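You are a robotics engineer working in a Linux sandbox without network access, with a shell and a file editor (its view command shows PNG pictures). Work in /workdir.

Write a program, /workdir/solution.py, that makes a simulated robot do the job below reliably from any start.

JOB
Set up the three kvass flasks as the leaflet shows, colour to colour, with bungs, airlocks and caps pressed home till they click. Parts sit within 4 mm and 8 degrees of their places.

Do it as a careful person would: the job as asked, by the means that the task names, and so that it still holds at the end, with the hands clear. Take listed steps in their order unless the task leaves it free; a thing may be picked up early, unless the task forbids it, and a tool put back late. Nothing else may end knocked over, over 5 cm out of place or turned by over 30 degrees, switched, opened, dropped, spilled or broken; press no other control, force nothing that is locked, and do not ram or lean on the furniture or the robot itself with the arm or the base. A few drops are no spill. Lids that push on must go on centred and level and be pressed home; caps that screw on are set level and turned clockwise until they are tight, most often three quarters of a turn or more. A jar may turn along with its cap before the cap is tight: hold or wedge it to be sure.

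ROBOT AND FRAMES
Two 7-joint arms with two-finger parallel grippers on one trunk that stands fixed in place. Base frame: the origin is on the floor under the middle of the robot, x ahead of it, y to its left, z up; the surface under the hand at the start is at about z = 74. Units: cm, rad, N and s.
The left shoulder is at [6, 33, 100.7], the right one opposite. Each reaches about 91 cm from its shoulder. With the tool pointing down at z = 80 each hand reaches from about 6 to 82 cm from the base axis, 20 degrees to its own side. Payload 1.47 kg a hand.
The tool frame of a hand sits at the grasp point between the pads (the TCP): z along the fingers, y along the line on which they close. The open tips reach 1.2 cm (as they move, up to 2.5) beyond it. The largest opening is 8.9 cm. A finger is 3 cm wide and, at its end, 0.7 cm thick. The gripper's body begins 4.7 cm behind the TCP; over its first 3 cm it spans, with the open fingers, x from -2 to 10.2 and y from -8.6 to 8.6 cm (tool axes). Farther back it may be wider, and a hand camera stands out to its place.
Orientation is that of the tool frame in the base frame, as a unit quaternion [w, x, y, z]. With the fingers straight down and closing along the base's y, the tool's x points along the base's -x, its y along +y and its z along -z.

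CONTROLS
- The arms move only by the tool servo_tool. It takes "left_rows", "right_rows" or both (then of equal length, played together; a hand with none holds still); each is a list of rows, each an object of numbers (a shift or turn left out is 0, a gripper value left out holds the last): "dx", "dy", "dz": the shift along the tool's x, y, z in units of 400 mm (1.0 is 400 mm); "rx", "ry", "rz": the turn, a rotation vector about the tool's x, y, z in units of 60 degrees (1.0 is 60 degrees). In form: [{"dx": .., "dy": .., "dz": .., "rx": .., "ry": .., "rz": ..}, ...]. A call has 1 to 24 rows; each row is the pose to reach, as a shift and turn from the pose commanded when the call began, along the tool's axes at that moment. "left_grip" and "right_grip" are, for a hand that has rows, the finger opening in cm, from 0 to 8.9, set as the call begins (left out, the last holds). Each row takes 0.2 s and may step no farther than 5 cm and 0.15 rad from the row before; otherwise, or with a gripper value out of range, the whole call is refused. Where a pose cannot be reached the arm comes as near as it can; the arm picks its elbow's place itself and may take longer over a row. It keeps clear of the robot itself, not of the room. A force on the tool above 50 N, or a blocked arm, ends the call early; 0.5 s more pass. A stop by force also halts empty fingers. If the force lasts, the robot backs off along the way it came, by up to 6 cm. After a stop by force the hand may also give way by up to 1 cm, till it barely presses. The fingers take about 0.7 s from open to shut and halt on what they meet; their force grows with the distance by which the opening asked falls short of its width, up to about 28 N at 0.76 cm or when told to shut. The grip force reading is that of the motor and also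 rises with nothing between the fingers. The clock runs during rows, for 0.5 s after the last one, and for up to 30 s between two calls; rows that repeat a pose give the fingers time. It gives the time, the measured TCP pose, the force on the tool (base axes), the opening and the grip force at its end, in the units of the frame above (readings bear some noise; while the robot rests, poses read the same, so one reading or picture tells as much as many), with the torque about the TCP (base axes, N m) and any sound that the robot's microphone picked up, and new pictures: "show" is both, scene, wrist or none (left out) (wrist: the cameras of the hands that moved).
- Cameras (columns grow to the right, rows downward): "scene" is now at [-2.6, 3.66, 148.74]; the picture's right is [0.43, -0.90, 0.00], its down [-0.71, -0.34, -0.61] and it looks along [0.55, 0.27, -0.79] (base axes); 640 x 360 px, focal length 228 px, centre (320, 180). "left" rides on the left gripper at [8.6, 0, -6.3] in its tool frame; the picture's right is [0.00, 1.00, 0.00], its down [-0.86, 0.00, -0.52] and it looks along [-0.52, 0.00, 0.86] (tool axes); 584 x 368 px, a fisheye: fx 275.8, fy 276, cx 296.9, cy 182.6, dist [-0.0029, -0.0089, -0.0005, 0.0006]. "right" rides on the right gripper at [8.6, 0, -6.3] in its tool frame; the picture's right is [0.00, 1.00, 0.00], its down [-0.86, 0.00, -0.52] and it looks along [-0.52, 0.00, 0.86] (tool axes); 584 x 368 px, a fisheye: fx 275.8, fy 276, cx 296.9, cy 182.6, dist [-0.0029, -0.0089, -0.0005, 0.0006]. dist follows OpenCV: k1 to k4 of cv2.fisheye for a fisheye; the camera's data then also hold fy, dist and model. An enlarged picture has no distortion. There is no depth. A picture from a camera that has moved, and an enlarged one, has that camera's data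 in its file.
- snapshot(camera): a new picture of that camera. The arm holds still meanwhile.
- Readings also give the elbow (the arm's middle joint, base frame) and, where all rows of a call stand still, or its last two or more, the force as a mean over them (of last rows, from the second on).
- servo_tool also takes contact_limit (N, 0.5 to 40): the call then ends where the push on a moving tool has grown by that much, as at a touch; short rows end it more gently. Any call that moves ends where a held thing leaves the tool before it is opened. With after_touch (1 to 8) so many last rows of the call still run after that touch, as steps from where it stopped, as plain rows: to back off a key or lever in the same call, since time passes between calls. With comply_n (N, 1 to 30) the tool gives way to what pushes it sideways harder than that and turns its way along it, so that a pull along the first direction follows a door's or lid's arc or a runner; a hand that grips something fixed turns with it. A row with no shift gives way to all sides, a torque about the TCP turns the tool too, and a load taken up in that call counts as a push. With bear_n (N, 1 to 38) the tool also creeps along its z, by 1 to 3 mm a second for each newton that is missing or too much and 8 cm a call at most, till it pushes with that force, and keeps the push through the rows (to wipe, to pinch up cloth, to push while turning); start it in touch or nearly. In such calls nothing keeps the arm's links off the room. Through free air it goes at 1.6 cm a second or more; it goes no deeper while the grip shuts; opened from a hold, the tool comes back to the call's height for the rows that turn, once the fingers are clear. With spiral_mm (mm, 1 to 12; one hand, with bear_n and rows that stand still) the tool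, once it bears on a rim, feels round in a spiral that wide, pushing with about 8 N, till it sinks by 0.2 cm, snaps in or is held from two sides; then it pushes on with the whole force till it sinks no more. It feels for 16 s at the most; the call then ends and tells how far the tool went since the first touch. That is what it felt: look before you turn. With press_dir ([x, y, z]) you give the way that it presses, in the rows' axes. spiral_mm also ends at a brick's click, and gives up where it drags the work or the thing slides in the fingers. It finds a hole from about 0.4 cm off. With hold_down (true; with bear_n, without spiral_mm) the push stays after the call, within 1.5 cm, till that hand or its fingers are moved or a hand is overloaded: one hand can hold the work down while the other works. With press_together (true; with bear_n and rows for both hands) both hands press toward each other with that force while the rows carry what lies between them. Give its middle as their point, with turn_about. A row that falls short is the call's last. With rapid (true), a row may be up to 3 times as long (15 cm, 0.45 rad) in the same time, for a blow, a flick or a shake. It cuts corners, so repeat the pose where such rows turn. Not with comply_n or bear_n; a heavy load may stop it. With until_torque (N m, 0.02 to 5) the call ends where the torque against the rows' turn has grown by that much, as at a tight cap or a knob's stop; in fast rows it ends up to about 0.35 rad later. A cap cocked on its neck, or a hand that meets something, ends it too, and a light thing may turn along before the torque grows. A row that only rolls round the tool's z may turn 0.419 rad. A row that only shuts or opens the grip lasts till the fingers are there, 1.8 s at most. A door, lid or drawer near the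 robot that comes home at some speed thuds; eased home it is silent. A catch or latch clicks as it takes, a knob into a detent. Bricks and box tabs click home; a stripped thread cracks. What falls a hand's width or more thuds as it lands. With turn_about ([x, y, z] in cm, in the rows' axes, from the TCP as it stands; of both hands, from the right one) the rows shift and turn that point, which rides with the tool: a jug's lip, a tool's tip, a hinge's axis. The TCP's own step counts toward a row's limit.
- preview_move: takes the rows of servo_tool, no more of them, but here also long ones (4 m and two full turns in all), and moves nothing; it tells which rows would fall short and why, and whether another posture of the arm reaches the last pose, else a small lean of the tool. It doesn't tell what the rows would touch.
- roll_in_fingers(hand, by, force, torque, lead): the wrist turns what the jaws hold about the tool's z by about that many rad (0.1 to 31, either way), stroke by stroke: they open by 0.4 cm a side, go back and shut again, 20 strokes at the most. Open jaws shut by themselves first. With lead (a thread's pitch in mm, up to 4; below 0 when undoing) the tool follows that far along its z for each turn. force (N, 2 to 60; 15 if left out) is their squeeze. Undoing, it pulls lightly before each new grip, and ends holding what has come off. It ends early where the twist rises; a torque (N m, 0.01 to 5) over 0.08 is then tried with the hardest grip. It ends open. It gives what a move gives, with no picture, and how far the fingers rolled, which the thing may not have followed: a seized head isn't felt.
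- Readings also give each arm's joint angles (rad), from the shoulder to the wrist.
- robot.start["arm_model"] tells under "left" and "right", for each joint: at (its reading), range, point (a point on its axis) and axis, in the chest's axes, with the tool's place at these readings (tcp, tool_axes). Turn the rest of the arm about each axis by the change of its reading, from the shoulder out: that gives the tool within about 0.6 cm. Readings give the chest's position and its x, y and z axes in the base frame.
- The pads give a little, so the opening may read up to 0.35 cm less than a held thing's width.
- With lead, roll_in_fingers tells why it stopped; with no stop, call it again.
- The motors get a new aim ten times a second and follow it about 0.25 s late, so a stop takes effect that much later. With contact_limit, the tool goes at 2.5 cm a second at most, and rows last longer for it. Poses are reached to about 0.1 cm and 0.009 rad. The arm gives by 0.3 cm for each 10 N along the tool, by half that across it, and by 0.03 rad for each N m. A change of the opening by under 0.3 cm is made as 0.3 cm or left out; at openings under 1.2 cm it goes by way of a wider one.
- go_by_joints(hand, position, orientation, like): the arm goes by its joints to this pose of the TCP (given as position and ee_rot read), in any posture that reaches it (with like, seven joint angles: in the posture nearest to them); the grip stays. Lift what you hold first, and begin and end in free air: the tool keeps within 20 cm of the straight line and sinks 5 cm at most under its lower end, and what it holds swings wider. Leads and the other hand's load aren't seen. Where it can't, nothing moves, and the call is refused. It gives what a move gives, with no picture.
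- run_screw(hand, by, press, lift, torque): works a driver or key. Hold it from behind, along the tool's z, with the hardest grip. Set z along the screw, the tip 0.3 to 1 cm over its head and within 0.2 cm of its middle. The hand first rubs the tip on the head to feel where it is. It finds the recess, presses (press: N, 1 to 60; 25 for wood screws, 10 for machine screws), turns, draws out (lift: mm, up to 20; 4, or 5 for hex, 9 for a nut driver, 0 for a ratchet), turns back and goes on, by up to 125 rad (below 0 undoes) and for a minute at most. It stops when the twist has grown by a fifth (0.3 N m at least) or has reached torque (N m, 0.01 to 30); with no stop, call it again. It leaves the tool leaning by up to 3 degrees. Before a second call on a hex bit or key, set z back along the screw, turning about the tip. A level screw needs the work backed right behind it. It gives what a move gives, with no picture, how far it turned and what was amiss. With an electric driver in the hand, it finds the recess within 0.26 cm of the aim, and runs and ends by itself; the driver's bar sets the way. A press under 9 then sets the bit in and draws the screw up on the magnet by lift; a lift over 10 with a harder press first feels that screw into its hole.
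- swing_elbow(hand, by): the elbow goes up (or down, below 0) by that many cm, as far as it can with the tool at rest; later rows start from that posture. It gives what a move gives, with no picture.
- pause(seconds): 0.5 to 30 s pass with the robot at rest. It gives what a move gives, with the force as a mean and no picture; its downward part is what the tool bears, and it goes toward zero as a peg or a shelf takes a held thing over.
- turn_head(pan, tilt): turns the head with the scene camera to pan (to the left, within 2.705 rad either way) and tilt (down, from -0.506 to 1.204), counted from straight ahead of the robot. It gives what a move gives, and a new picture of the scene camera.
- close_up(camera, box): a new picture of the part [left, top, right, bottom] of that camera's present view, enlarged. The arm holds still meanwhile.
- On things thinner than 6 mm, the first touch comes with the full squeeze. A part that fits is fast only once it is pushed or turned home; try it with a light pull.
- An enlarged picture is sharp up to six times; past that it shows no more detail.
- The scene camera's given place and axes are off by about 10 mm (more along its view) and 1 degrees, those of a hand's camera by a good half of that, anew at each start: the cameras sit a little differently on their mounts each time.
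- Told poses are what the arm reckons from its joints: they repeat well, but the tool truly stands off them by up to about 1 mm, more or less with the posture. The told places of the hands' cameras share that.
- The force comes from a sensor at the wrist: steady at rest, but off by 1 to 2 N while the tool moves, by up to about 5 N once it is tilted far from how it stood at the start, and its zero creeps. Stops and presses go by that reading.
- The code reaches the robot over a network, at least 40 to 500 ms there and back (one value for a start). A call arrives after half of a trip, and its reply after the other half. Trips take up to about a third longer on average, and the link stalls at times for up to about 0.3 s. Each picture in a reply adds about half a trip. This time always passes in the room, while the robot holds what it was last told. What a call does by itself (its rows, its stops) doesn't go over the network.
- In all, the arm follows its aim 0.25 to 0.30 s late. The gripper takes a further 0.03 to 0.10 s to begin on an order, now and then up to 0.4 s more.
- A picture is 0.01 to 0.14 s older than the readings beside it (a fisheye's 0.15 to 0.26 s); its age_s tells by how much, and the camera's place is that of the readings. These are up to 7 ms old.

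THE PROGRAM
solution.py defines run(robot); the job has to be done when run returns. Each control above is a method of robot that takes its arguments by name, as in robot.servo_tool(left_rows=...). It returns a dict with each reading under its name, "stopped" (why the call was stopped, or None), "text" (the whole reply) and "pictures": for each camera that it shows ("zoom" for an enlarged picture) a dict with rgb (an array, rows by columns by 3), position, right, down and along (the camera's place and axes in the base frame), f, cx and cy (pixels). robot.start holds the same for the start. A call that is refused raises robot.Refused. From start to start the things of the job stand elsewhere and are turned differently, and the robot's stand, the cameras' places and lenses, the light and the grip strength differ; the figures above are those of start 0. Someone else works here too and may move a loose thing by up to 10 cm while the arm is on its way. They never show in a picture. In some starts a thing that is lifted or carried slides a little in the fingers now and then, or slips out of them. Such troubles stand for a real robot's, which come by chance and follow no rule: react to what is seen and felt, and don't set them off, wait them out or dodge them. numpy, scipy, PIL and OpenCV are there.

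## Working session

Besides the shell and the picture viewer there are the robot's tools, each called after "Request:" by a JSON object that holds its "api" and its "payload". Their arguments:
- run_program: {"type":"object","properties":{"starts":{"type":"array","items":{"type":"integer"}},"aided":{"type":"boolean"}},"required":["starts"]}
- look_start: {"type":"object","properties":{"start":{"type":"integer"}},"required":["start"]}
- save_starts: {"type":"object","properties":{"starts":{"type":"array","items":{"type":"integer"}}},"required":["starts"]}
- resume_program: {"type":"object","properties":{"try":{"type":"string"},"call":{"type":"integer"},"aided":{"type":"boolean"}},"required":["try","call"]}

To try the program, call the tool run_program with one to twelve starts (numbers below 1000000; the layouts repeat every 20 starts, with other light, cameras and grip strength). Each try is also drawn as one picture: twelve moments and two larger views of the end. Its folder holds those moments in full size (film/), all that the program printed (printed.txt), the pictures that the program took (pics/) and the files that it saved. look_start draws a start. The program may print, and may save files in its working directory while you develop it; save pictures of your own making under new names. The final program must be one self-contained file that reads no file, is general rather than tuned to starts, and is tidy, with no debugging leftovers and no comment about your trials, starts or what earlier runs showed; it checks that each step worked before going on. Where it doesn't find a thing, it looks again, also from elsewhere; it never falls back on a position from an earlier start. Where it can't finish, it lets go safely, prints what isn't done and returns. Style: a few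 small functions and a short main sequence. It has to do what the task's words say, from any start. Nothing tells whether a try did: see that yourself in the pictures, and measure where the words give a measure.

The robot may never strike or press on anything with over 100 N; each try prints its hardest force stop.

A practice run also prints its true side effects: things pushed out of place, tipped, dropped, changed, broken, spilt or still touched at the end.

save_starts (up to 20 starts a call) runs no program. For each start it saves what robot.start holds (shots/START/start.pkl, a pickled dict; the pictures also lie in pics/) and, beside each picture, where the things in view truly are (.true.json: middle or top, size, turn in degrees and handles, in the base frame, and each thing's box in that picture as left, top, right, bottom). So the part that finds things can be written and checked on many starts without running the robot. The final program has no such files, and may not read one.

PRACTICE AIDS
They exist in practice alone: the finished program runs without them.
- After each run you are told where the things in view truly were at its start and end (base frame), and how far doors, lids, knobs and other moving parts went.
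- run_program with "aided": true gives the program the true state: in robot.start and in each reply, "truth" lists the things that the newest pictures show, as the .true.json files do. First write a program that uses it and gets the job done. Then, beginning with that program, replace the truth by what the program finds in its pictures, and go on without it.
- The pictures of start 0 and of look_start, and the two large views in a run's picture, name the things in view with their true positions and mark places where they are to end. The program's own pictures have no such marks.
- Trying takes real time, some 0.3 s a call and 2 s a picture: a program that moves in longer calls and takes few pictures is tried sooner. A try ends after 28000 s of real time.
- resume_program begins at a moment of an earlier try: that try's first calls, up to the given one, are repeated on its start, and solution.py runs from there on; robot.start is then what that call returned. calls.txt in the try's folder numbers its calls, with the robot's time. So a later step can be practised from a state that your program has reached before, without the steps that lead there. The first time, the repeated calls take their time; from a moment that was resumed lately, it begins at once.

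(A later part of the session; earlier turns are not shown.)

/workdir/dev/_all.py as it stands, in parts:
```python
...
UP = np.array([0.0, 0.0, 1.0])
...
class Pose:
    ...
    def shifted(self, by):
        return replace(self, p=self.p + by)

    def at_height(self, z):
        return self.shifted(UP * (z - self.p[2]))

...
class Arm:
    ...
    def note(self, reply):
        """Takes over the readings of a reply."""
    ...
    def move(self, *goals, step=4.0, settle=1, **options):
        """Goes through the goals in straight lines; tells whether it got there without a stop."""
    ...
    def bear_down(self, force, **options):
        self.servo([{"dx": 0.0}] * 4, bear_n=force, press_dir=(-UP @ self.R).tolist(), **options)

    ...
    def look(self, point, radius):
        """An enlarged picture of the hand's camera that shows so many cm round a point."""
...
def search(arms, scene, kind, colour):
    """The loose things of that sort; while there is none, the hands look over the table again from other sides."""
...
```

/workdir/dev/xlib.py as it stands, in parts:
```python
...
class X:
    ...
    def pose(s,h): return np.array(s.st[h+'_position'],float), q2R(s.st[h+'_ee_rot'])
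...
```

```bash
cd /workdir && for s in 4 9 12 16 ; do python3 dev/sum.py 016_start$s 200 22 | awk -v s="016_start$s" '/^=====/{p=($2==s)} p'; done
```

```text
===== 016_start4 1004.8
  92.4 calibrate right [ 0.66 0.34 -1.3 0.16 -1.25 -1.22] rms 0.69 n 54 [45.63 8.12 76.8 ]
  #  208.2 blue flask left grasp [33.29 38.97 86.25] y75 p0 put [45.59 -0.74 87.55] y30 p0
 221.3 v29 pick: blue flask [32.87 39.08 79.83] tilt 0.0 tr 0.08 ERR [ 5.57 4.58 -0.07] truetilt 0 moved [-0.38 0.17 0. ]
 221.3 pick TROUBLE it is gone from between the fingers
  #  239.2 blue flask left grasp [27.51 34.76 86.2 ] y45 p-15 put [45.91 -0.55 87.5 ] y30 p-15
 322.6 insert TROUBLE it won't go in
  #  895.1 yellow cap left grasp [ 32.04 -27.98 76.89] y0 p0 put [45.48 8.14 95.29] y45 p0
 950.6 l {'bear_n': 8, 'spiral_mm': 4} [45.6 8.03 95.36] F [-1.0, 0.8, 7.4] gap 4.28 ['the left tool went since the first touch: [-0.04, -0.05, -0.01]']
===== 016_start9 1025.1
  #  384.9 blue bung right grasp [ 61. -37.73 77.85] y-75 p0 put [54.86 -8.72 89.75] y-45 p0
 404.8 r {} [ 60.96 -37.67 81.9 ] F [0.4, -0.4, 0.0] gap 0.0 ['stopped in row 3 (right hand): the held thing left the tool']
  #  482.9 red airlock right grasp [ 74.71 -37.73 77.07] y-171 p-15 put [ 39.09 -16.24 77.07] y-210 p-15 DETOUR
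  #  529.3 red airlock right grasp [ 40.4 -16.99 77.03] y-30 p-45 put [52.95 9.55 92.23] y-30 p45
 559.1 insert TROUBLE the arm didn't get through
  #  575.1 red airlock right grasp [ 39.56 -17.83 77.03] y-60 p-45 put [52.95 9.55 92.23] y-30 p45
 628.1 preview ['right hand would fall short: row 6, 7, 8, 9, 10, 11 (row 6: joint 7 at its end (1 is at the shoulder); short by 1.8 cm and 1.361 rad; another posture of the arm reaches t']
 640.1 preview ['left hand would fall short: row 10 (row 10: the arm is stretched; short by 6.7 cm and 0.593 rad; another posture of the arm reaches the last pose)']
  #  640.1 yellow airlock right grasp [ 58.42 -26.93 76.85] y-229 p-55 put [53.6 0.76 92.48] y-30 p35
 699.9 preview ['right hand would fall short: row 10, 11 (row 10: joint 7 at its end (1 is at the shoulder); short by 5.7 cm and 1.239 rad; another posture of the arm reaches the last pos']
 699.9 preview ['right hand would fall short: row 10, 11 (row 10: joint 7 at its end (1 is at the shoulder); short by 3.8 cm and 0.716 rad; another posture of the arm reaches the last pos']
 699.9 preview ['right hand would fall short: row 10, 11 (row 10: joint 7 at its end (1 is at the shoulder); short by 3.0 cm and 0.646 rad; another posture of the arm reaches the last pos']
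 699.9 preview ['right hand would fall short: row 10, 11 (row 10: joint 7 at its end (1 is at the shoulder); short by 2.8 cm and 0.541 rad; another posture of the arm reaches the last pos']
  #  699.9 blue airlock right grasp [68.27 -7.54 77.07] y-210 p-15 put [ 38.42 -15.08 77.07] y-90 p-15 DETOUR
  #  822.9 white bell left grasp [61.88 18.17 78.34] y90 p0 put [53.89 9.15 95.04] y45 p0
 851.0 measure_held v82 white bell [ 53.79 9.04 101.11] tilt 5.7 tr 0.86 ERR [-0.21 -0.26 0.11] truetilt 0 slid [ 0.2 -0. -0.09] 6deg gap 2.03
  #  867.8 white bell left grasp [66.64 10.27 78.34] y60 p0 put [54.42 0.39 95.04] y30 p0
 894.1 measure_held v88 white bell [ 54.33 0.42 100.93] tilt 4.3 tr 0.86 ERR [-0.17 -0.08 0.03] truetilt 0 slid [0.1 0. 0.01] 5deg gap 2.09
 911.3 choose TROUBLE no way to take it there
 911.3 choose TROUBLE no way to take it there
 911.3 choose TROUBLE no way to take it there
 911.3 choose TROUBLE no way to take it there
===== 016_start12  960.1
  #  483.7 red airlock right grasp [ 67.57 -24.71 80.53] y-60 p33 put [56.94 15.8 92.08] y0 p33
 537.9 preview ['right hand would fall short: row 6, 7, 8, 9, 10, 11, 12 (row 6: joint 7 at its end (1 is at the shoulder); short by 1.5 cm and 1.623 rad; another posture of the arm reach']
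  #  629.0 blue airlock right grasp [ 70.99 -35.09 76.86] y-134 p-55 put [ 45.68 -19.32 76.86] y-90 p-55 DETOUR
  #  736.8 white bell left grasp [ 50.5 -10.32 78.35] y30 p0 put [57.48 15.85 95.05] y45 p0
 754.6 v74 pick: white bell [ 50.69 -10.1 75.75] tilt 0.0 tr 0.19 ERR [7.49 2.9 0.05] truetilt 0 moved [0.23 0.23 0. ]
 754.6 pick TROUBLE it is gone from between the fingers
  #  800.3 white bell left grasp [68.83 4.78 78.28] y120 p-15 put [57.9 7.36 94.98] y75 p-15
 828.6 measure_held v83 white bell [ 57.86 7.16 100.85] tilt 4.8 tr 0.86 ERR [ 0.06 0.16 -0.25] truetilt 3 slid [-0.24 0. 0.04] 5deg gap 2.08
 845.7 choose TROUBLE no way to take it there
 845.7 choose TROUBLE no way to take it there
 845.7 choose TROUBLE no way to take it there
 845.7 choose TROUBLE no way to take it there
 845.7 choose TROUBLE no way to take it there
 845.7 choose TROUBLE no way to take it there
 845.7 choose TROUBLE no way to take it there
 845.7 choose TROUBLE no way to take it there
===== 016_start16  816.5
  #  197.8 blue flask left grasp [31.36 13.38 86.32] y30 p0 put [45.37 -0.25 87.62] y30 p0
 216.1 l {} [31.21 13.28 90.35] F [0.2, 0.0, -0.5] gap 0.0 ['stopped in row 3 (left hand): the held thing left the tool']
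  #  447.2 blue bung right grasp [ 51.37 -16.33 77.81] y-15 p0 put [45.34 -0.2 89.71] y-30 p0
 503.2 preview ['right hand would fall short: row 6, 7, 14, 15, 16, 18, 19, 20, 21 (row 6: joint 7 at its end (1 is at the shoulder); short by 0.5 cm and 0.698 rad; another posture of the']
 503.2 preview ['right hand would fall short: row 6, 7, 14, 15, 16 (row 6: joint 7 at its end (1 is at the shoulder); short by 0.5 cm and 0.785 rad; another posture of the arm reaches the']
 503.2 preview ['right hand would fall short: row 6, 7, 14, 15, 16, 17, 18, 19, 20, 21 (row 6: joint 7 at its end (1 is at the shoulder); short by 0.5 cm and 0.716 rad; another posture of']
 503.2 preview ['right hand would fall short: row 6, 7, 14, 15, 16, 17, 18, 19, 20, 21 (row 6: joint 7 at its end (1 is at the shoulder); short by 0.6 cm and 0.75 rad; another posture of ']
  #  503.2 red airlock right grasp [ 42.4 -29.33 77.09] y-167 p33 put [46.44 16.33 91.84] y-60 p-57
 537.6 v62 measure_stack: red bung [45.8 17.45 87.1 ] tilt 0.0 tr 0.00 ERR [-0. -0.05 -0. ] truetilt 0 moved [0. 0. 0.]
  #  558.4 yellow airlock right grasp [ 41.36 -14.69 76.98] y-219 p-45 put [44.56 8.96 92.18] y-15 p45
 586.7 insert TROUBLE the arm didn't get through
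 588.2 lay_down TROUBLE the arm didn't get through
 588.2 recover TROUBLE the arm didn't get through
 589.8 r {'right_grip': 8.9} [ 41.25 -6.07 101.01] F [0.3, 0.2, 0.8] gap 8.88 ['right hand out of reach, approached as far as the arm can: row 1 (row 1: joint 3, 5 at its end (1 is at the shoulder); short by
 598.1 choose TROUBLE no way to take it there
 598.1 choose TROUBLE no way to take it there
 598.1 choose TROUBLE no way to take it there
 598.1 choose TROUBLE no way to take it there
 598.1 choose TROUBLE no way to take it there
 598.1 choose TROUBLE no way to take it there
 598.1 choose TROUBLE no way to take it there
 598.1 preview ['right hand would fall short: row 2, 3, 4, 5, 6, 7, 8, 9, 10 (row 2: joint 3, 5 at its end (1 is at the shoulder); short by 11.2 cm and 0.297 rad; another posture of the a']
```

```bash
cd /workdir && for s in 6 7 13 14 15 17 18 19; do python3 dev/sum.py 016_start$s 190 16 | awk -v s="016_start$s" '/^=====/{p=($2==s)} p'; done
```

```text
===== 016_start6 1012.1
  #  782.5 white bell left grasp [48.55 55.86 78.28] y105 p0 put [45.39 5.14 94.98] y30 p0
 790.3 v82 pick: white bell [48.52 55.75 75.68] tilt 0.0 tr 0.33 ERR [ 3.32 14.55 -0.02] truetilt 0 moved [-0.02 -0.12 0. ]
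 790.3 pick TROUBLE it isn't where it was
===== 016_start7  811.3
  #  338.9 blue bung left grasp [61.62 3.2 77.88] y90 p0 put [51.4 -1.71 89.78] y30 p0
 393.2 preview ['left hand would fall short: row 6, 7, 11, 12 (row 6: joint 7 at its end (1 is at the shoulder); short by 0.4 cm and 0.471 rad; another posture of the arm reaches the last']
 393.2 preview ['left hand would fall short: row 6, 7, 11, 12 (row 6: joint 7 at its end (1 is at the shoulder); short by 0.4 cm and 0.436 rad; another posture of the arm reaches the last']
  #  594.3 white bell left grasp [ 46.79 -11.41 78.37] y30 p0 put [50.7 7.24 95.07] y45 p0
 622.7 measure_held v77 white bell [51.04 7.3 96.27] tilt 4.2 tr 0.83 ERR [ 0.14 0.2 -0.23] truetilt 0 slid [-0.2 0. 0.2] 4deg gap 2.05
===== 016_start13  732.7
  #   91.4 red flask left grasp [71.94 40.81 86.27] y45 p15 put [54.73 19.81 87.57] y60 p15
 118.9 v14 pick: red flask [72.29 41.21 79.9 ] tilt 0.0 tr 0.14 ERR [ 8.29 -4.39 0. ] truetilt 0 moved [0.14 0.06 0. ]
 118.9 pick TROUBLE it is gone from between the fingers
  #  401.8 red airlock right grasp [ 74.99 -25.05 77.03] y-73 p0 put [39.91 -1.28 77.03] y-210 p0 DETOUR
 441.8 preview ['right hand would fall short: row 10, 11, 12, 13 (row 10: joint 7 at its end (1 is at the shoulder); short by 0.8 cm and 0.506 rad; another posture of the arm reaches the ']
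 441.8 preview ['right hand would fall short: row 10, 11, 12, 13 (row 10: joint 7 at its end (1 is at the shoulder); short by 0.7 cm and 0.524 rad; another posture of the arm reaches the ']
 441.8 preview ['right hand would fall short: row 10, 11, 12, 13 (row 10: joint 7 at its end (1 is at the shoulder); short by 0.7 cm and 0.471 rad; another posture of the arm reaches the ']
 441.8 preview ['right hand would fall short: row 6, 7, 8, 9, 10, 11, 12, 13 (row 6: joint 7 at its end (1 is at the shoulder); short by 0.0 cm and 0.419 rad; another posture of the arm r']
  #  509.4 yellow airlock right grasp [ 53.02 -17.52 76.99] y-40 p-45 put [53.91 11.57 92.19] y0 p45
 556.1 choose TROUBLE no way to take it there
 556.1 choose TROUBLE no way to take it there
 556.1 choose TROUBLE no way to take it there
 556.1 choose TROUBLE no way to take it there
 556.1 choose TROUBLE no way to take it there
 556.1 choose TROUBLE no way to take it there
 556.1 choose TROUBLE no way to take it there
===== 016_start14  758.4

===== 016_start15  786.3
  #  476.0 red airlock right grasp [ 54.93 -11.76 76.95] y-49 p-45 put [59.39 17. 92.15] y0 p45
 523.4 preview ['right hand would fall short: row 6, 7, 8, 9, 10, 11 (row 6: joint 7 at its end (1 is at the shoulder); short by 2.0 cm and 1.745 rad; another posture of the arm reaches t']
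 523.4 preview ['right hand would fall short: row 6, 7, 8, 9, 10, 11 (row 6: joint 7 at its end (1 is at the shoulder); short by 1.9 cm and 1.641 rad; another posture of the arm reaches t']
  #  534.7 yellow airlock left grasp [ 59.33 -14.69 76.95] y169 p-45 put [59.7 7.28 92.15] y45 p45
 591.1 choose TROUBLE no way to take it there
 591.1 choose TROUBLE no way to take it there
 591.1 choose TROUBLE no way to take it there
 591.1 choose TROUBLE no way to take it there
 591.1 choose TROUBLE no way to take it there
 591.1 choose TROUBLE no way to take it there
 591.1 choose TROUBLE no way to take it there
 591.1 choose TROUBLE no way to take it there
===== 016_start17 1061.7
  #   94.3 red flask left grasp [43.78 36.72 86.36] y75 p0 put [55.55 11.82 87.66] y45 p0
 127.4 l {} [43.68 36.72 90.39] F [-0.5, -0.2, 0.0] gap 0.0 ['stopped in row 3 (left hand): the held thing left the tool']
  #  194.7 yellow flask left grasp [67.3 14.84 86.36] y60 p0 put [55.55 3.02 87.66] y45 p0
 207.6 v27 pick: yellow flask [67.39 14.85 79.94] tilt 0.0 tr 0.09 ERR [ 1.99 -7.75 0.04] truetilt 0 moved [0.15 0.17 0. ]
 207.6 pick TROUBLE it is gone from between the fingers
  #  265.2 blue flask left grasp [39.79 20.41 86.36] y45 p0 put [55.54 -5.79 87.66] y30 p0
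 283.0 l {} [39.7 20.25 90.42] F [-0.4, 0.3, 0.3] gap 0.0 ['stopped in row 3 (left hand): the held thing left the tool']
  #  475.8 blue bung right grasp [ 59.16 -25.62 77.85] y-60 p0 put [55.56 -5.84 89.75] y-45 p0
 530.5 preview ['right hand would fall short: row 6, 7, 8, 9, 10, 11, 12 (row 6: joint 7 at its end (1 is at the shoulder); short by 0.6 cm and 0.785 rad; another posture of the arm reach']
 530.5 preview ['right hand would fall short: row 6, 7, 8, 9, 10, 11, 12, 15, 16, 17 (row 6: joint 7 at its end (1 is at the shoulder); short by 0.7 cm and 0.82 rad; another posture of th']
  #  539.4 red airlock left grasp [ 49.36 -30.56 77.03] y69 p-45 put [54.63 10.89 92.23] y45 p45
 591.5 preview ['left hand would fall short: row 10, 11 (row 10: joint 7 at its end (1 is at the shoulder); short by 4.0 cm and 0.768 rad; another posture of the arm reaches the last pose']
  #  591.5 yellow airlock left grasp [67.74 4.4 77.07] y215 p-15 put [40.15 19.37 77.07] y210 p-15 DETOUR
  #  639.9 yellow airlock left grasp [41.46 20.12 77.03] y30 p-45 put [54.7 2.13 92.23] y45 p45
 693.0 preview ['left hand would fall short: row 2, 3, 4, 5, 6, 7, 8, 9, 10, 11, 12 (row 2: joint 1 at its end (1 is at the shoulder); short by 2.9 cm and 0.419 rad; another posture of th']
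 700.5 preview ['right hand would fall short: row 11, 12, 13, 14 (row 11: the arm is stretched; short by 0.7 cm and 0.297 rad; another posture of the arm reaches the last pose)']
===== 016_start18 1560.0
  #   93.8 red flask left grasp [60.52 46.87 86.36] y90 p0 put [56.18 25.6 87.66] y60 p0
 127.5 l {} [60.66 46.9 90.42] F [-0.2, -0.1, 0.6] gap 0.0 ['stopped in row 3 (left hand): the held thing left the tool']
  #  156.7 red flask left grasp [59.3 46.79 86.36] y90 p0 put [56.18 25.6 87.66] y60 p0
 179.0 l {} [58.5 41.27 94.73] F [-0.2, -0.5, 0.1] gap 0.0 ['stopped in row 4 (left hand): the held thing left the tool']
 179.0 insert TROUBLE the arm didn't get through
  # 1253.2 yellow airlock right grasp [ 48.98 -18.47 77.03] y-118 p-45 put [55.33 16.77 92.23] y0 p45
1312.5 preview ['left hand would fall short: row 11, 12, 13, 14, 15 (row 11: the arm is stretched; short by 1.3 cm and 0.384 rad; another posture of the arm reaches the last pose)']
1312.5 preview ['right hand would fall short: row 8, 9, 10, 11 (row 8: the arm is stretched; short by 1.5 cm and 0.506 rad; another posture of the arm reaches the last pose)']
  # 1312.5 blue airlock left grasp [67.67 12.99 77.07] y227 p0 put [41.05 21.71 77.07] y60 p0 DETOUR
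===== 016_start19  925.5
  #   92.4 red flask left grasp [48.46 24.79 86.36] y60 p0 put [60.54 16.79 87.66] y60 p0
 120.1 v14 pick: red flask [48.6 24.34 79.95] tilt 0.0 tr 0.07 ERR [-6.3 -6.46 0.05] truetilt 0 moved [ 0.46 -0.14 0. ]
 120.1 pick TROUBLE it is gone from between the fingers
  #  422.2 red airlock left grasp [51.11 1.52 77.14] y23 p25 put [44.71 18.41 77.14] y60 p25 DETOUR
 442.9 v55 pick: red airlock [50.56 1.32 75.85] tilt 90.0 tr 0.68 ERR [-0.34 -0.08 0.05] truetilt 90 moved [-0.11 -0.03 0. ]
  #  521.3 yellow airlock right grasp [73.81 4.11 77.15] y-128 p-30 put [46.46 8.33 77.15] y-90 p-30 DETOUR
  #  564.0 yellow airlock left grasp [46.46 10.27 77.03] y90 p-45 put [59.75 7.21 92.23] y45 p45
 590.0 measure_held v68 yellow airlock [60.61 8.11 97.93] tilt 3.6 tr 0.57 ERR [-0.09 0.01 -0.17] truetilt 2 slid [-0.27 0.05 -0.12] 4deg gap 3.47
```

```bash
cd /workdir && t(){ awk -v a=$2 -v b=$3 '{x=substr($0,1,6)+0} x>=a&&x<=b' runs/016_start$1/log.txt | sed -E 's/ +/ /g' | cut -c1-${4:-230}; echo; }; t 4 239 262; t 9 529 562 330; t 16 558 590 330; t 18 110 180
```

```text
 239.2 choose == blue flask left grasp [27.51 34.76 86.2 ] y45 p-15 put [45.91 -0.55 87.5 ] y30 p-15 
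 248.1 v33 pick: blue flask [27.19 34.5 79.83] tilt 0.0 tr 0.69 ERR [-0.11 0. -0.07] truetilt 0 moved [-0.06 0.01 0. ]
 254.2 l {'contact_limit': 6} [27.42 34.72 86.24] F [0.3, -0.1, -0.2] gap 5.64 elbz 127.5 []
 255.5 v34 pick: blue flask [27.15 34.46 79.83] tilt 0.0 tr 0.65 ERR [-0.15 -0.04 -0.07] truetilt 0 moved [-0.03 -0.04 0. ]
 260.0 l {'left_grip': 0.0} [27.45 34.72 86.25] F [1.1, -0.3, -0.2] gap 3.68 elbz 127.48 []
 261.4 pick 

 529.3 lay_down 
 529.3 choose == red airlock right grasp [ 40.4 -16.99 77.03] y-30 p-45 put [52.95 9.55 92.23] y-30 p45 
 540.6 v56 pick: red airlock [ 38.37 -15.79 75.84] tilt 90.0 tr 0.74 ERR [-0.03 0.11 0.04] truetilt 90 moved [-0.05 0.06 0. ]
 547.0 r {'contact_limit': 6} [ 40.32 -16.92 76.98] F [-1.5, 0.0, -0.3] gap 4.81 elbz 106.41 []
 548.5 v57 pick: red airlock [ 38.33 -15.82 75.84] tilt 90.0 tr 0.77 ERR [-0.07 0.08 0.04] truetilt 90 moved [-0.04 -0.03 0. ]
 553.0 r {'right_grip': 0.0} [ 40.32 -16.92 77. ] F [-1.4, -0.3, -0.1] gap 3.51 elbz 106.41 []
 554.5 pick 
 559.1 r {} [50.89 5.18 99.98] F [1.1, 0.0, -0.5] gap 3.51 elbz 119.01 ['right hand out of reach, approached as far as the arm can: row 18 (row 18: joint 1 at its end (1 is at the shoulder); short by 0.9 cm and 0.052 rad)']
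 559.1 insert TROUBLE the arm didn't get through
 559.1 put_in_place TROUBLE the arm didn't get through

 558.4 v64 put_in_place: red airlock [45.83 17.51 89.85] tilt 0.0 tr 0.84 ERR [ 0.03 0.01 -0.05] truetilt 0 moved [ 0.03 0.07 -0.05]
 558.4 put_in_place 
 558.4 choose == yellow airlock right grasp [ 41.36 -14.69 76.98] y-219 p-45 put [44.56 8.96 92.18] y-15 p45 
 569.3 v65 pick: yellow airlock [ 43.21 -16.18 75.8 ] tilt 90.0 tr 0.68 ERR [ 0.11 -0.08 -0. ] truetilt 90 moved [ 0.06 -0.06 0. ]
 575.2 r {'contact_limit': 6} [ 41.4 -14.68 77. ] F [0.5, -0.3, 0.6] gap 4.8 elbz 116.61 []
 576.6 v66 pick: yellow airlock [ 43.23 -16.19 75.8 ] tilt 90.0 tr 0.83 ERR [ 0.13 -0.09 -0. ] truetilt 90 moved [ 0.01 -0.01 0. ]
 580.8 r {'right_grip': 0.0} [ 41.39 -14.68 77.02] F [0.6, 0.1, 1.0] gap 3.52 elbz 116.6 []
 582.2 pick 
 586.7 r {} [42.29 -7.52 99.9 ] F [0.3, -0.2, 0.6] gap 3.47 elbz 128.99 ['right hand out of reach, approached as far as the arm can: row 18 (row 18: joint 3, 5 at its end (1 is at the shoulder); short by 0.8 cm and 0.14 rad)']
 586.7 insert TROUBLE the arm didn't get through
 586.7 put_in_place TROUBLE the arm didn't get through
 588.2 r {} [41.39 -6.05 99.93] F [0.3, 0.0, 0.6] gap 3.47 elbz 129.2 ['right hand out of reach, approached as far as the arm can: row 3 (row 3: joint 3, 5 at its end (1 is at the shoulder); short by 1.4 cm and 0.122 rad)']
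 588.2 lay_down TROUBLE the arm didn't get through
 588.2 recover TROUBLE the arm didn't get through
 589.8 r {'right_grip': 8.9} [ 41.25 -6.07 101.01] F [0.3, 0.2, 0.8] gap 8.88 elbz 129.29 ['right hand out of reach, approached as far as the arm can: row 1 (row 1: joint 3, 5 at its end (1 is at the shoulder); short by 1.9 cm and 0.017 rad)', 'heard: thud']

 115.8 v13 pick: red flask [60.61 46.85 79.94] tilt 0.0 tr 0.65 ERR [ 0.01 -0.05 0.04] truetilt 0 moved [ 0.09 -0.02 0. ]
 121.4 l {'contact_limit': 6} [60.63 46.83 86.42] F [0.6, 0.2, -0.2] gap 5.68 elbz 125.1 []
 122.6 v14 pick: red flask [60.59 46.8 79.94] tilt 0.0 tr 0.56 ERR [-0.01 -0.1 0.04] truetilt 0 moved [-0.02 -0.06 0. ]
 126.2 l {'left_grip': 0.0} [60.61 46.81 86.41] F [0.0, 0.3, 0.4] gap 3.81 elbz 125.08 []
 127.5 l {} [60.66 46.9 90.42] F [-0.2, -0.1, 0.6] gap 0.0 elbz 125.99 ['stopped in row 3 (left hand): the held thing left the tool']
 127.5 pick 
 141.0 recover 
 156.7 choose == red flask left grasp [59.3 46.79 86.36] y90 p0 put [56.18 25.6 87.66] y60 p0 
 165.8 v20 pick: red flask [59.33 46.71 79.94] tilt 0.0 tr 0.60 ERR [ 0.03 -0.09 0.04] truetilt 0 moved [ 0.03 -0.08 0. ]
 171.5 l {'contact_limit': 6} [59.29 46.79 86.35] F [0.0, 0.2, 0.1] gap 5.68 elbz 125.7 []
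 172.7 v21 pick: red flask [59.29 46.68 79.94] tilt 0.0 tr 0.53 ERR [-0.01 -0.12 0.04] truetilt 0 moved [-0.04 -0.04 0. ]
 176.3 l {'left_grip': 0.0} [59.31 46.79 86.37] F [-0.3, 0.0, 0.4] gap 3.81 elbz 125.7 []
 177.6 pick 
 179.0 l {} [58.5 41.27 94.73] F [-0.2, -0.5, 0.1] gap 0.0 elbz 128.09 ['stopped in row 4 (left hand): the held thing left the tool']
 179.0 insert TROUBLE the arm didn't get through
 179.0 put_in_place TROUBLE the arm didn't get through
```

View /workdir/runs/016_start18/film.png

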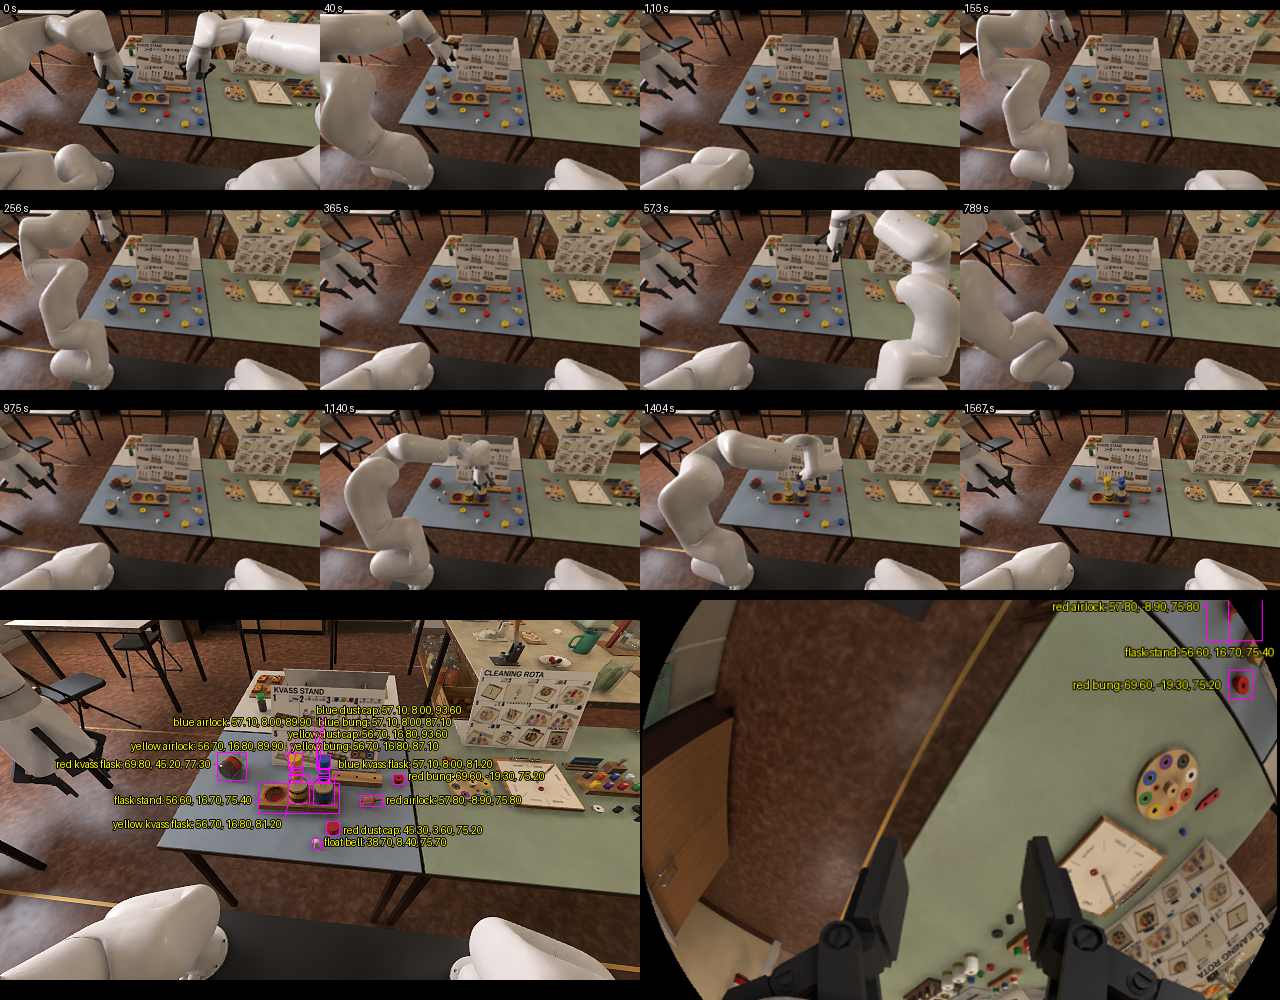

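```bash
cd /workdir && python3 - <<'E'
import glob,re
for d in sorted(glob.glob('runs/01[2356]*')):
    L=open(d+'/log.txt').read().split('\n'); cur=None; out=[]
    for i,l in enumerate(L):
        if 'choose ==' in l: cur=l.split()[3:6]
        if "_grip': 0.0" in l and cur and 'pick' in ' '.join(L[i+1:i+3]):
            g=re.search(r'gap ([\d.]+)',l).group(1); slip='left the tool' in ' '.join(L[i+1:i+4])
            if cur[1]=='flask' or slip: out.append(cur[1][:2]+g+('!SLIP' if slip else ''))
    print(d[5:],*out)
E
t(){ awk -v a=$2 -v b=$3 '{x=substr($0,1,6)+0} x>=a&&x<=b' runs/016_start$1/log.txt | sed -E 's/ +/ /g' | cut -c1-${4:-230}; echo; }; t 4 262 375 200 | grep -v "^ *[0-9.]* *$" | head -40; grep -h "contact_limit': 4" runs/016_start14/log.txt | head -3 | cut -c1-150
```

```text
012_start0 fl3.76!SLIP fl3.76 fl3.69 fl3.8
013_start1 fl3.75 fl3.75 fl3.73
013_start2 fl3.74 fl3.74 fl3.71
013_start3 fl3.76 fl3.72 fl3.8
013_start4 fl3.8 fl3.8 fl3.8
015_start10 fl3.72 fl3.8 fl3.8
015_start11 fl3.76 fl3.67 fl3.76
015_start5 fl3.72 fl3.69 fl3.72
015_start8 fl3.69 fl3.72 fl3.69
016_start12 fl3.68 fl3.81 fl3.78
016_start13 fl3.69 fl3.72 fl3.72
016_start14 fl3.74 fl3.66 fl3.81
016_start15 fl3.72 fl3.77 fl3.72
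016_start16 fl3.68 fl3.76 fl3.76!SLIP fl3.76
016_start17 fl3.76!SLIP fl3.76 fl3.68 fl3.8!SLIP fl3.76
016_start18 fl3.81!SLIP fl3.81!SLIP fl3.72 fl3.72
016_start19 fl3.81 fl3.67 fl3.72
016_start4 fl3.8 fl3.8 fl3.68 fl3.68
016_start6 fl3.76 fl3.8 fl3.76
016_start7 fl3.8 fl3.72 fl3.8
016_start9 fl3.8 fl3.77 fl3.77 bu3.25!SLIP
 268.4 measure_held v35 blue flask [45.51 -0.76 88.32] tilt 0.2 tr 0.71 ERR [-0.09 0.04 -0.08] truetilt 0 slid [-0. -0.01 -0.02] 0deg gap 3.68
 270.5 v36 measure_stack: blue well [45.44 -0.77 76.96] tilt 0.0 tr 1.00 moved [-0.15 -0.03 0.13]
 273.8 measure_held v37 blue flask [45.44 -0.75 83.78] tilt 1.5 tr 0.65 ERR [-0.16 0.05 -0.02] truetilt 1 slid [ 0.04 0.01 -0.01] 1deg gap 3.68
 277.8 l {'contact_limit': 4} [45.66 -0.71 88.83] F [-0.2, -0.3, -3.9] gap 3.68 elbz 126.79 ["stopped in row 5 (left hand): touch; the commanded pose now lies on the row's line, as far along as the to
 282.8 measure_held v38 blue flask [45.38 -0.76 88.27] tilt 0.1 tr 0.72 ERR [-0.12 0.04 -0.03] truetilt 2 slid [-0.01 0.01 0.01] 0deg gap 3.68
 284.8 v39 measure_stack: blue well [45.43 -0.73 76.99] tilt 0.0 tr 1.00 moved [-0.03 0.03 0.16]
 288.1 measure_held v40 blue flask [45.51 -0.72 83.7 ] tilt 0.2 tr 0.73 ERR [-0.19 -0.02 0. ] truetilt 1 slid [ 0. -0.01 -0.01] 0deg gap 3.68
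 291.8 l {'contact_limit': 4} [45.67 -0.57 88.79] F [-0.1, -0.4, -4.3] gap 3.68 elbz 126.79 ["stopped in row 5 (left hand): touch; the commanded pose now lies on the row's line, as far along as the to
 296.8 measure_held v41 blue flask [45.49 -0.66 88.25] tilt 0.3 tr 0.72 ERR [-0.11 0.04 0.05] truetilt 1 slid [ 0.04 0.01 -0.06] 0deg gap 3.68
 298.8 v42 measure_stack: blue well [45.4 -0.79 76.96] tilt 0.0 tr 1.00 moved [-0.06 -0.08 0.13]
 303.4 measure_held v43 blue flask [45.34 -0.82 83.66] tilt 0.7 tr 0.66 ERR [-0.16 -0.02 -0.04] truetilt 1 slid [-0.01 -0. 0.06] 0deg gap 3.68
 307.5 l {'contact_limit': 4} [45.65 -0.71 88.81] F [-0.2, -0.4, -3.4] gap 3.68 elbz 126.8 ["stopped in row 5 (left hand): touch; the commanded pose now lies on the row's line, as far along as the too
 312.5 measure_held v44 blue flask [45.48 -0.81 88.25] tilt 0.2 tr 0.75 ERR [-0.12 -0.01 -0.05] truetilt 1 slid [ 0. 0.01 -0.01] 0deg gap 3.68
 314.6 v45 measure_stack: blue well [45.41 -0.79 76.96] tilt 0.0 tr 1.00 moved [-0.02 -0.01 0.13]
 317.9 measure_held v46 blue flask [45.43 -0.79 83.74] tilt 0.1 tr 0.72 ERR [-0.17 0.01 -0.06] truetilt 1 slid [-0.01 -0.01 0.01] 0deg gap 3.68
 321.5 l {'contact_limit': 4} [45.61 -0.67 88.71] F [0.2, -0.7, -4.1] gap 3.68 elbz 126.9 ["stopped in row 5 (left hand): touch; the commanded pose now lies on the row's line, as far along as the tool
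 322.6 insert TROUBLE it won't go in
 322.6 put_in_place TROUBLE it won't go in
 329.5 measure_held v47 blue flask [35.48 28.08 84.94] tilt 0.2 tr 0.70 ERR [-0.12 -0.02 -0.06] truetilt 0 slid [0.02 0.01 0.01] 0deg gap 3.68
 334.0 l {'contact_limit': 4} [35.64 28.33 86.29] F [0.3, -1.1, -1.5] gap 3.68 elbz 130.09 []
 337.1 lay_down 
 337.1 recover 
 337.1 choose == blue flask left grasp [35.43 28.04 86.25] y60 p0 put [45.44 -0.77 87.55] y30 p0 
 341.3 v48 pick: blue flask [35.47 27.95 79.83] tilt 0.0 tr 0.65 ERR [-0.13 -0.05 -0.07] truetilt 0 moved [ 0.04 -0.09 0. ]
 347.5 l {'contact_limit': 6} [35.53 27.87 86.19] F [0.2, -0.2, 0.0] gap 5.64 elbz 129.5 []
 348.9 v49 pick: blue flask [35.48 27.93 79.83] tilt 0.0 tr 0.64 ERR [-0.12 -0.07 -0.07] truetilt 0 moved [ 0.02 -0.02 0. ]
 353.0 l {'left_grip': 0.0} [35.54 27.87 86.21] F [0.5, 0.4, -0.2] gap 3.68 elbz 129.51 []
 354.3 pick 
 360.0 measure_held v50 blue flask [45.48 -0.73 88.24] tilt 0.2 tr 0.71 ERR [-0.12 0.07 -0.06] truetilt 0 slid [-0.01 0.03 0.04] 0deg gap 3.68
 362.1 v51 measure_stack: blue well [45.39 -0.76 76.99] tilt 0.0 tr 0.95 moved [-0.05 0.02 0.15]
 365.3 measure_held v52 blue flask [45.39 -0.76 83.77] tilt 1.4 tr 0.73 ERR [-0.11 0.04 -0.03] truetilt 0 slid [ 0.04 0.02 -0.02] 1deg gap 3.68
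 369.8 l {'contact_limit': 4} [45.4 -0.83 87.53] F [0.3, -0.2, -2.6] gap 3.68 elbz 127.59 ["stopped in row 9 (left hand): touch; the commanded pose now lies on the row's line, as far along as the tool
 369.8 insert 
 374.3 v53 put_in_place: blue flask [45.53 -0.63 81.03] tilt 0.0 tr 0.52 ERR [-0.07 0.07 -0.17] truetilt 0 moved [ 0.1 0.1 -0.1]
 374.3 put_in_place 
 129.9    l {'contact_limit': 4} [46.92 15.68 87.67] F [0.3, 0.5, -2.6] gap 3.74 elbz 129.8 ["stopped in row 10 (left hand): touch; the commanded pose
 163.7    l {'contact_limit': 4} [47.39  6.83 88.87] F [-0.2, 0.1, -4.1] gap 3.66 elbz 128.91 ["stopped in row 6 (left hand): touch; the commanded pos
 176.3    l {'contact_limit': 4} [47.38  6.91 87.73] F [0.4, 0.6, -2.6] gap 3.66 elbz 128.71 ["stopped in row 10 (left hand): touch; the commanded pos
```

```bash
cd /workdir && grep -n -E " 27[3-9]\.[0-9]" runs/016_start4/calls.txt | cut -c1-200 | head; head -3 runs/016_start4/calls.txt | cut -c1-200; cat > /tmp/exp1.py <<'E'

def run(robot):
    arm=Arm(robot,'left'); np.set_printoptions(precision=2,suppress=True)
    def show(tag):
        r=arm.note(robot.pause(seconds=0.6)); print(tag,arm.p,'F',r['left_force'],'T',r['left_wrist_torque'],[ (t['centre'],t['tilt']) for t in r.get('truth',[]) if t['name'].startswith('blue kv')])
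    show('start'); p0=arm.pose
    for lim in (4,9,15):
        ok=arm.move(p0.at_height(87.2),step=0.2,contact_limit=lim); arm.look(arm.p-6*UP,7); show(f'lim {lim} {ok}')
        if arm.p[2]<87.8: break
E
cat dev/_all.py /tmp/exp1.py > solution.py
```

```text
154:154 273.8 s pause
155:155 274.0 s close_up
156:156 276.0 s servo_tool
157:157 277.8 s servo_tool
158:158 278.9 s servo_tool
1 3.2 s servo_tool
2 5.6 s go_by_joints
3 8.7 s servo_tool
```

Request:
{"api": "resume_program", "payload": {"try": "016_start4", "call": 157, "aided": true}}

```text
start 4: the program crashed; ended at 278 s after 0 calls; force stops 0; side effects: kv flask blue is still touched; picture: runs/017_start4/film.png
truly, at the start (base frame, cm): flask stand middle [45.5, 8.0, 75.4], turned -90.0 degrees; red kvass flask middle [33.2, 17.4, 79.9], turned 44.0 degrees; float bell middle [54.9, 9.4, 75.7], turned -22.0 degrees; yellow kvass flask middle [52.2, 35.7, 79.9], turned -42.0 degrees; float bell middle [60.9, 35.8, 75.7], turned -128.0 degrees; blue kvass flask middle [33.3, 39.0, 79.9], turned 179.0 degrees; float bell middle [54.8, 4.2, 75.7], turned -71.0 degrees; red bung middle [53.3, -27.5, 75.2], turned 160.0 degrees; red airlock middle [25.2, -16.7, 75.8], turned -112.0 degrees; red dust cap middle [41.8, -22.1, 75.2], turned 93.0 degrees; yellow bung middle [31.9, 5.5, 75.2], turned -59.0 degrees; yellow airlock middle [40.8, -14.0, 75.8], turned -14.0 degrees; yellow dust cap middle [32.0, -27.9, 75.2], turned 30.0 degrees; blue bung middle [50.2, -14.5, 75.2], turned 147.0 degrees; blue airlock middle [33.6, -5.7, 75.8], turned -180.0 degrees; blue dust cap middle [27.9, -5.7, 75.2], turned 92.0 degrees
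truly, at the end (base frame, cm): flask stand middle [45.5, 8.0, 75.4], turned -90.0 degrees; red kvass flask middle [45.5, 16.9, 81.2], turned 44.0 degrees; float bell middle [54.9, 9.4, 75.7], turned -22.0 degrees; yellow kvass flask middle [45.5, 8.1, 81.2], turned -71.0 degrees; float bell middle [60.9, 35.8, 75.7], turned -128.0 degrees; blue kvass flask middle [45.6, -0.8, 82.5], turned 164.0 degrees; float bell middle [54.8, 4.2, 75.7], turned -71.0 degrees; red bung middle [53.3, -27.5, 75.2], turned 160.0 degrees; red airlock middle [25.2, -16.7, 75.8], turned -112.0 degrees; red dust cap middle [41.8, -22.1, 75.2], turned 93.0 degrees; yellow bung middle [31.9, 5.5, 75.2], turned -59.0 degrees; yellow airlock middle [40.8, -14.0, 75.8], turned -14.0 degrees; yellow dust cap middle [32.0, -27.9, 75.2], turned 30.0 degrees; blue bung middle [50.2, -14.5, 75.2], turned 147.0 degrees; blue airlock middle [33.6, -5.7, 75.8], turned -180.0 degrees; blue dust cap middle [27.9, -5.7, 75.2], turned 92.0 degrees
Traceback (most recent call last):
  File "solution.py", line 1282, in run
    arm=Arm(robot,'left'); np.set_printoptions(precision=2,suppress=True)
  File "solution.py", line 90, in __init__
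    self.lens = robot.start["pictures"][name]
                ~~~~~~~~~~~~~~~~~~~~~~~^^^^^^
KeyError: 'left'
```

```bash
cd /workdir && cat > dev/resume_pre.py <<'E'

def _prep(robot):
    import pickle
    robot.start['pictures']={h:robot.snapshot(camera=h)['pictures'][h] for h in('left','right')}
    if 'arm_model' not in robot.start: robot.start['arm_model']={h:{'point':[[6.03,33*s,0]]} for h,s in(('left',1),('right',-1))}
E
sed -i "s/    arm=Arm(robot,'left'); np/    _prep(robot); arm=Arm(robot,'left'); np/" /tmp/exp1.py; cat dev/_all.py dev/resume_pre.py /tmp/exp1.py > solution.py; python3 -c "
import pickle;d=pickle.load(open('shots/0/start.pkl','rb'));m=d['arm_model']['left'];import numpy as np;np.set_printoptions(precision=3,suppress=True)
for k,v in m.items(): print(k,np.array(v).tolist())"
```

```text
at [1.39749, -0.85329, -0.77161, 2.19388, -0.55362, 1.62508, -2.34642]
range [[-3.05433, 3.05433], [-2.02458, 2.05949], [-3.05433, 3.05433], [-0.05236, 3.15905], [-3.05433, 3.05433], [-1.65806, 3.10669], [-3.05433, 3.05433]]
point [[6.0, 33.0, 0.0], [6.0, 33.0, 0.0], [2.19, 54.74, 19.27], [6.22, 52.94, 22.1], [32.84, 31.65, 30.56], [32.84, 31.65, 30.56], [38.17, 26.23, 20.86]]
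axis [[0.0, 0.0, -1.0], [0.985, 0.1725, 0.0], [0.13, -0.7421, -0.6576], [0.6269, 0.5753, -0.5254], [-0.6996, 0.7124, -0.0548], [0.7135, 0.7007, -0.0004], [0.0, 0.0006, 1.0]]
slides [False, False, False, False, False, False, False]
tcp [38.17, 26.22, 5.88]
tool_axes [[-1.0, -0.0008, 0.0], [-0.0008, 1.0, -0.0006], [0.0, -0.0006, -1.0]]
```

Request:
{"api": "resume_program", "payload": {"try": "016_start4", "call": 157, "aided": true}}

```text
start 4: the program ran to its end; ended at 296 s after 16 calls; force stops 0; side effects: kv flask blue is still touched; picture: runs/018_start4/film.png
truly, at the start (base frame, cm): flask stand middle [45.5, 8.0, 75.4], turned -90.0 degrees; red kvass flask middle [33.2, 17.4, 79.9], turned 44.0 degrees; float bell middle [54.9, 9.4, 75.7], turned -22.0 degrees; yellow kvass flask middle [52.2, 35.7, 79.9], turned -42.0 degrees; float bell middle [60.9, 35.8, 75.7], turned -128.0 degrees; blue kvass flask middle [33.3, 39.0, 79.9], turned 179.0 degrees; float bell middle [54.8, 4.2, 75.7], turned -71.0 degrees; red bung middle [53.3, -27.5, 75.2], turned 160.0 degrees; red airlock middle [25.2, -16.7, 75.8], turned -112.0 degrees; red dust cap middle [41.8, -22.1, 75.2], turned 93.0 degrees; yellow bung middle [31.9, 5.5, 75.2], turned -59.0 degrees; yellow airlock middle [40.8, -14.0, 75.8], turned -14.0 degrees; yellow dust cap middle [32.0, -27.9, 75.2], turned 30.0 degrees; blue bung middle [50.2, -14.5, 75.2], turned 147.0 degrees; blue airlock middle [33.6, -5.7, 75.8], turned -180.0 degrees; blue dust cap middle [27.9, -5.7, 75.2], turned 92.0 degrees
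truly, at the end (base frame, cm): flask stand middle [45.5, 8.0, 75.4], turned -90.0 degrees; red kvass flask middle [45.5, 16.9, 81.2], turned 44.0 degrees; float bell middle [54.9, 9.4, 75.7], turned -22.0 degrees; yellow kvass flask middle [45.5, 8.1, 81.2], turned -71.0 degrees; float bell middle [60.9, 35.8, 75.7], turned -128.0 degrees; blue kvass flask middle [45.6, -0.8, 81.2], turned 165.0 degrees; float bell middle [54.8, 4.2, 75.7], turned -71.0 degrees; red bung middle [53.3, -27.5, 75.2], turned 160.0 degrees; red airlock middle [25.2, -16.7, 75.8], turned -112.0 degrees; red dust cap middle [41.8, -22.1, 75.2], turned 93.0 degrees; yellow bung middle [31.9, 5.5, 75.2], turned -59.0 degrees; yellow airlock middle [40.8, -14.0, 75.8], turned -14.0 degrees; yellow dust cap middle [32.0, -27.9, 75.2], turned 30.0 degrees; blue bung middle [50.2, -14.5, 75.2], turned 147.0 degrees; blue airlock middle [33.6, -5.7, 75.8], turned -180.0 degrees; blue dust cap middle [27.9, -5.7, 75.2], turned 92.0 degrees
start [45.68 -0.69 88.86] F [-0.2, -0.4, -3.4] T [0.1, 0.04, -0.01] [([45.6, -0.9, 82.5], 2)]
lim 4 False [45.71 -0.7  88.84] F [-1.2, 0.1, -3.5] T [0.11, 0.21, 0.0] [([45.6, -0.8, 82.5], 1)]
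lim 9 False [45.68 -0.64 88.84] F [0.1, -0.5, -4.1] T [0.07, 0.06, -0.02] [([45.6, -0.8, 82.5], 2)]
lim 15 True [45.79 -0.69 87.57] F [0.4, 1.8, 3.7] T [0.14, 0.24, -0.07] [([45.6, -0.8, 81.2], 1)]
```

```bash
cd /workdir && cat > /tmp/exp1.py <<'E'

def run(robot):
    _prep(robot); arm=Arm(robot,'left'); np.set_printoptions(precision=2,suppress=True)
    def show(tag):
        arm.look(arm.p-6*UP,7); r=arm.note(robot.pause(seconds=0.6)); print(tag,arm.p,'F',r['left_force'],'T',r['left_wrist_torque'],[ (t['centre'],t['tilt']) for t in r.get('truth',[]) if t['name'].startswith('blue kv')])
    p0=arm.pose
    for off in ((0,0),(.35,0),(-.35,0),(0,.45),(0,-.3)):
        q=p0.shifted(np.r_[off,0]); arm.move(arm.pose.at_height(90),q.at_height(90))
        arm.move(q.at_height(87.2),step=0.3,contact_limit=4); z=arm.p[2]
        if z>88: arm.bear_down(8,spiral_mm=5)
        show(f'{off} touch {z}')
E
cat dev/_all.py dev/resume_pre.py /tmp/exp1.py > solution.py
```

```text
(no output)
```

Request:
{"api": "resume_program", "payload": {"try": "016_start4", "call": 157, "aided": true}}

```text
start 4: the program ran to its end; ended at 371 s after 32 calls; force stops 0; side effects: kv flask blue is still touched; picture: runs/019_start4/film.png
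truly, at the start (base frame, cm): flask stand middle [45.5, 8.0, 75.4], turned -90.0 degrees; red kvass flask middle [33.2, 17.4, 79.9], turned 44.0 degrees; float bell middle [54.9, 9.4, 75.7], turned -22.0 degrees; yellow kvass flask middle [52.2, 35.7, 79.9], turned -42.0 degrees; float bell middle [60.9, 35.8, 75.7], turned -128.0 degrees; blue kvass flask middle [33.3, 39.0, 79.9], turned 179.0 degrees; float bell middle [54.8, 4.2, 75.7], turned -71.0 degrees; red bung middle [53.3, -27.5, 75.2], turned 160.0 degrees; red airlock middle [25.2, -16.7, 75.8], turned -112.0 degrees; red dust cap middle [41.8, -22.1, 75.2], turned 93.0 degrees; yellow bung middle [31.9, 5.5, 75.2], turned -59.0 degrees; yellow airlock middle [40.8, -14.0, 75.8], turned -14.0 degrees; yellow dust cap middle [32.0, -27.9, 75.2], turned 30.0 degrees; blue bung middle [50.2, -14.5, 75.2], turned 147.0 degrees; blue airlock middle [33.6, -5.7, 75.8], turned -180.0 degrees; blue dust cap middle [27.9, -5.7, 75.2], turned 92.0 degrees
truly, at the end (base frame, cm): flask stand middle [45.4, 8.0, 75.4], turned -90.0 degrees; red kvass flask middle [45.5, 16.9, 81.2], turned 44.0 degrees; float bell middle [54.9, 9.4, 75.7], turned -22.0 degrees; yellow kvass flask middle [45.4, 8.1, 81.2], turned -71.0 degrees; float bell middle [60.9, 35.8, 75.7], turned -128.0 degrees; blue kvass flask middle [45.5, -0.9, 82.6], turned 169.0 degrees; float bell middle [54.8, 4.2, 75.7], turned -71.0 degrees; red bung middle [53.3, -27.5, 75.2], turned 160.0 degrees; red airlock middle [25.2, -16.7, 75.8], turned -112.0 degrees; red dust cap middle [41.8, -22.1, 75.2], turned 93.0 degrees; yellow bung middle [31.9, 5.5, 75.2], turned -59.0 degrees; yellow airlock middle [40.8, -14.0, 75.8], turned -14.0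 degrees; yellow dust cap middle [32.0, -27.9, 75.2], turned 30.0 degrees; blue bung middle [50.2, -14.5, 75.2], turned 147.0 degrees; blue airlock middle [33.6, -5.7, 75.8], turned -180.0 degrees; blue dust cap middle [27.9, -5.7, 75.2], turned 92.0 degrees
(0, 0) touch 88.85 [45.85 -0.62 87.55] F [0.1, -0.4, -3.3] T [0.07, 0.01, -0.01] [([45.6, -0.8, 81.2], 0)]
(0.35, 0) touch 88.97 [45.92 -0.63 87.57] F [0.0, -0.4, -3.5] T [0.07, 0.03, -0.02] [([45.6, -0.8, 81.2], 1)]
(-0.35, 0) touch 88.97 [44.89 -1.11 87.72] F [2.6, -0.7, 2.7] T [0.0, -0.08, 0.04] [([45.1, -1.1, 81.5], 5)]
(0, 0.45) touch 89.05 [45.09 -0.56 88.76] F [2.3, -6.1, 2.8] T [-0.32, -0.15, -0.11] [([45.3, -0.6, 82.6], 6)]
(0, -0.3) touch 88.9 [45.13 -0.94 88.7 ] F [-0.5, -1.1, 2.8] T [-0.09, -0.07, -0.05] [([45.5, -0.9, 82.6], 8)]
```

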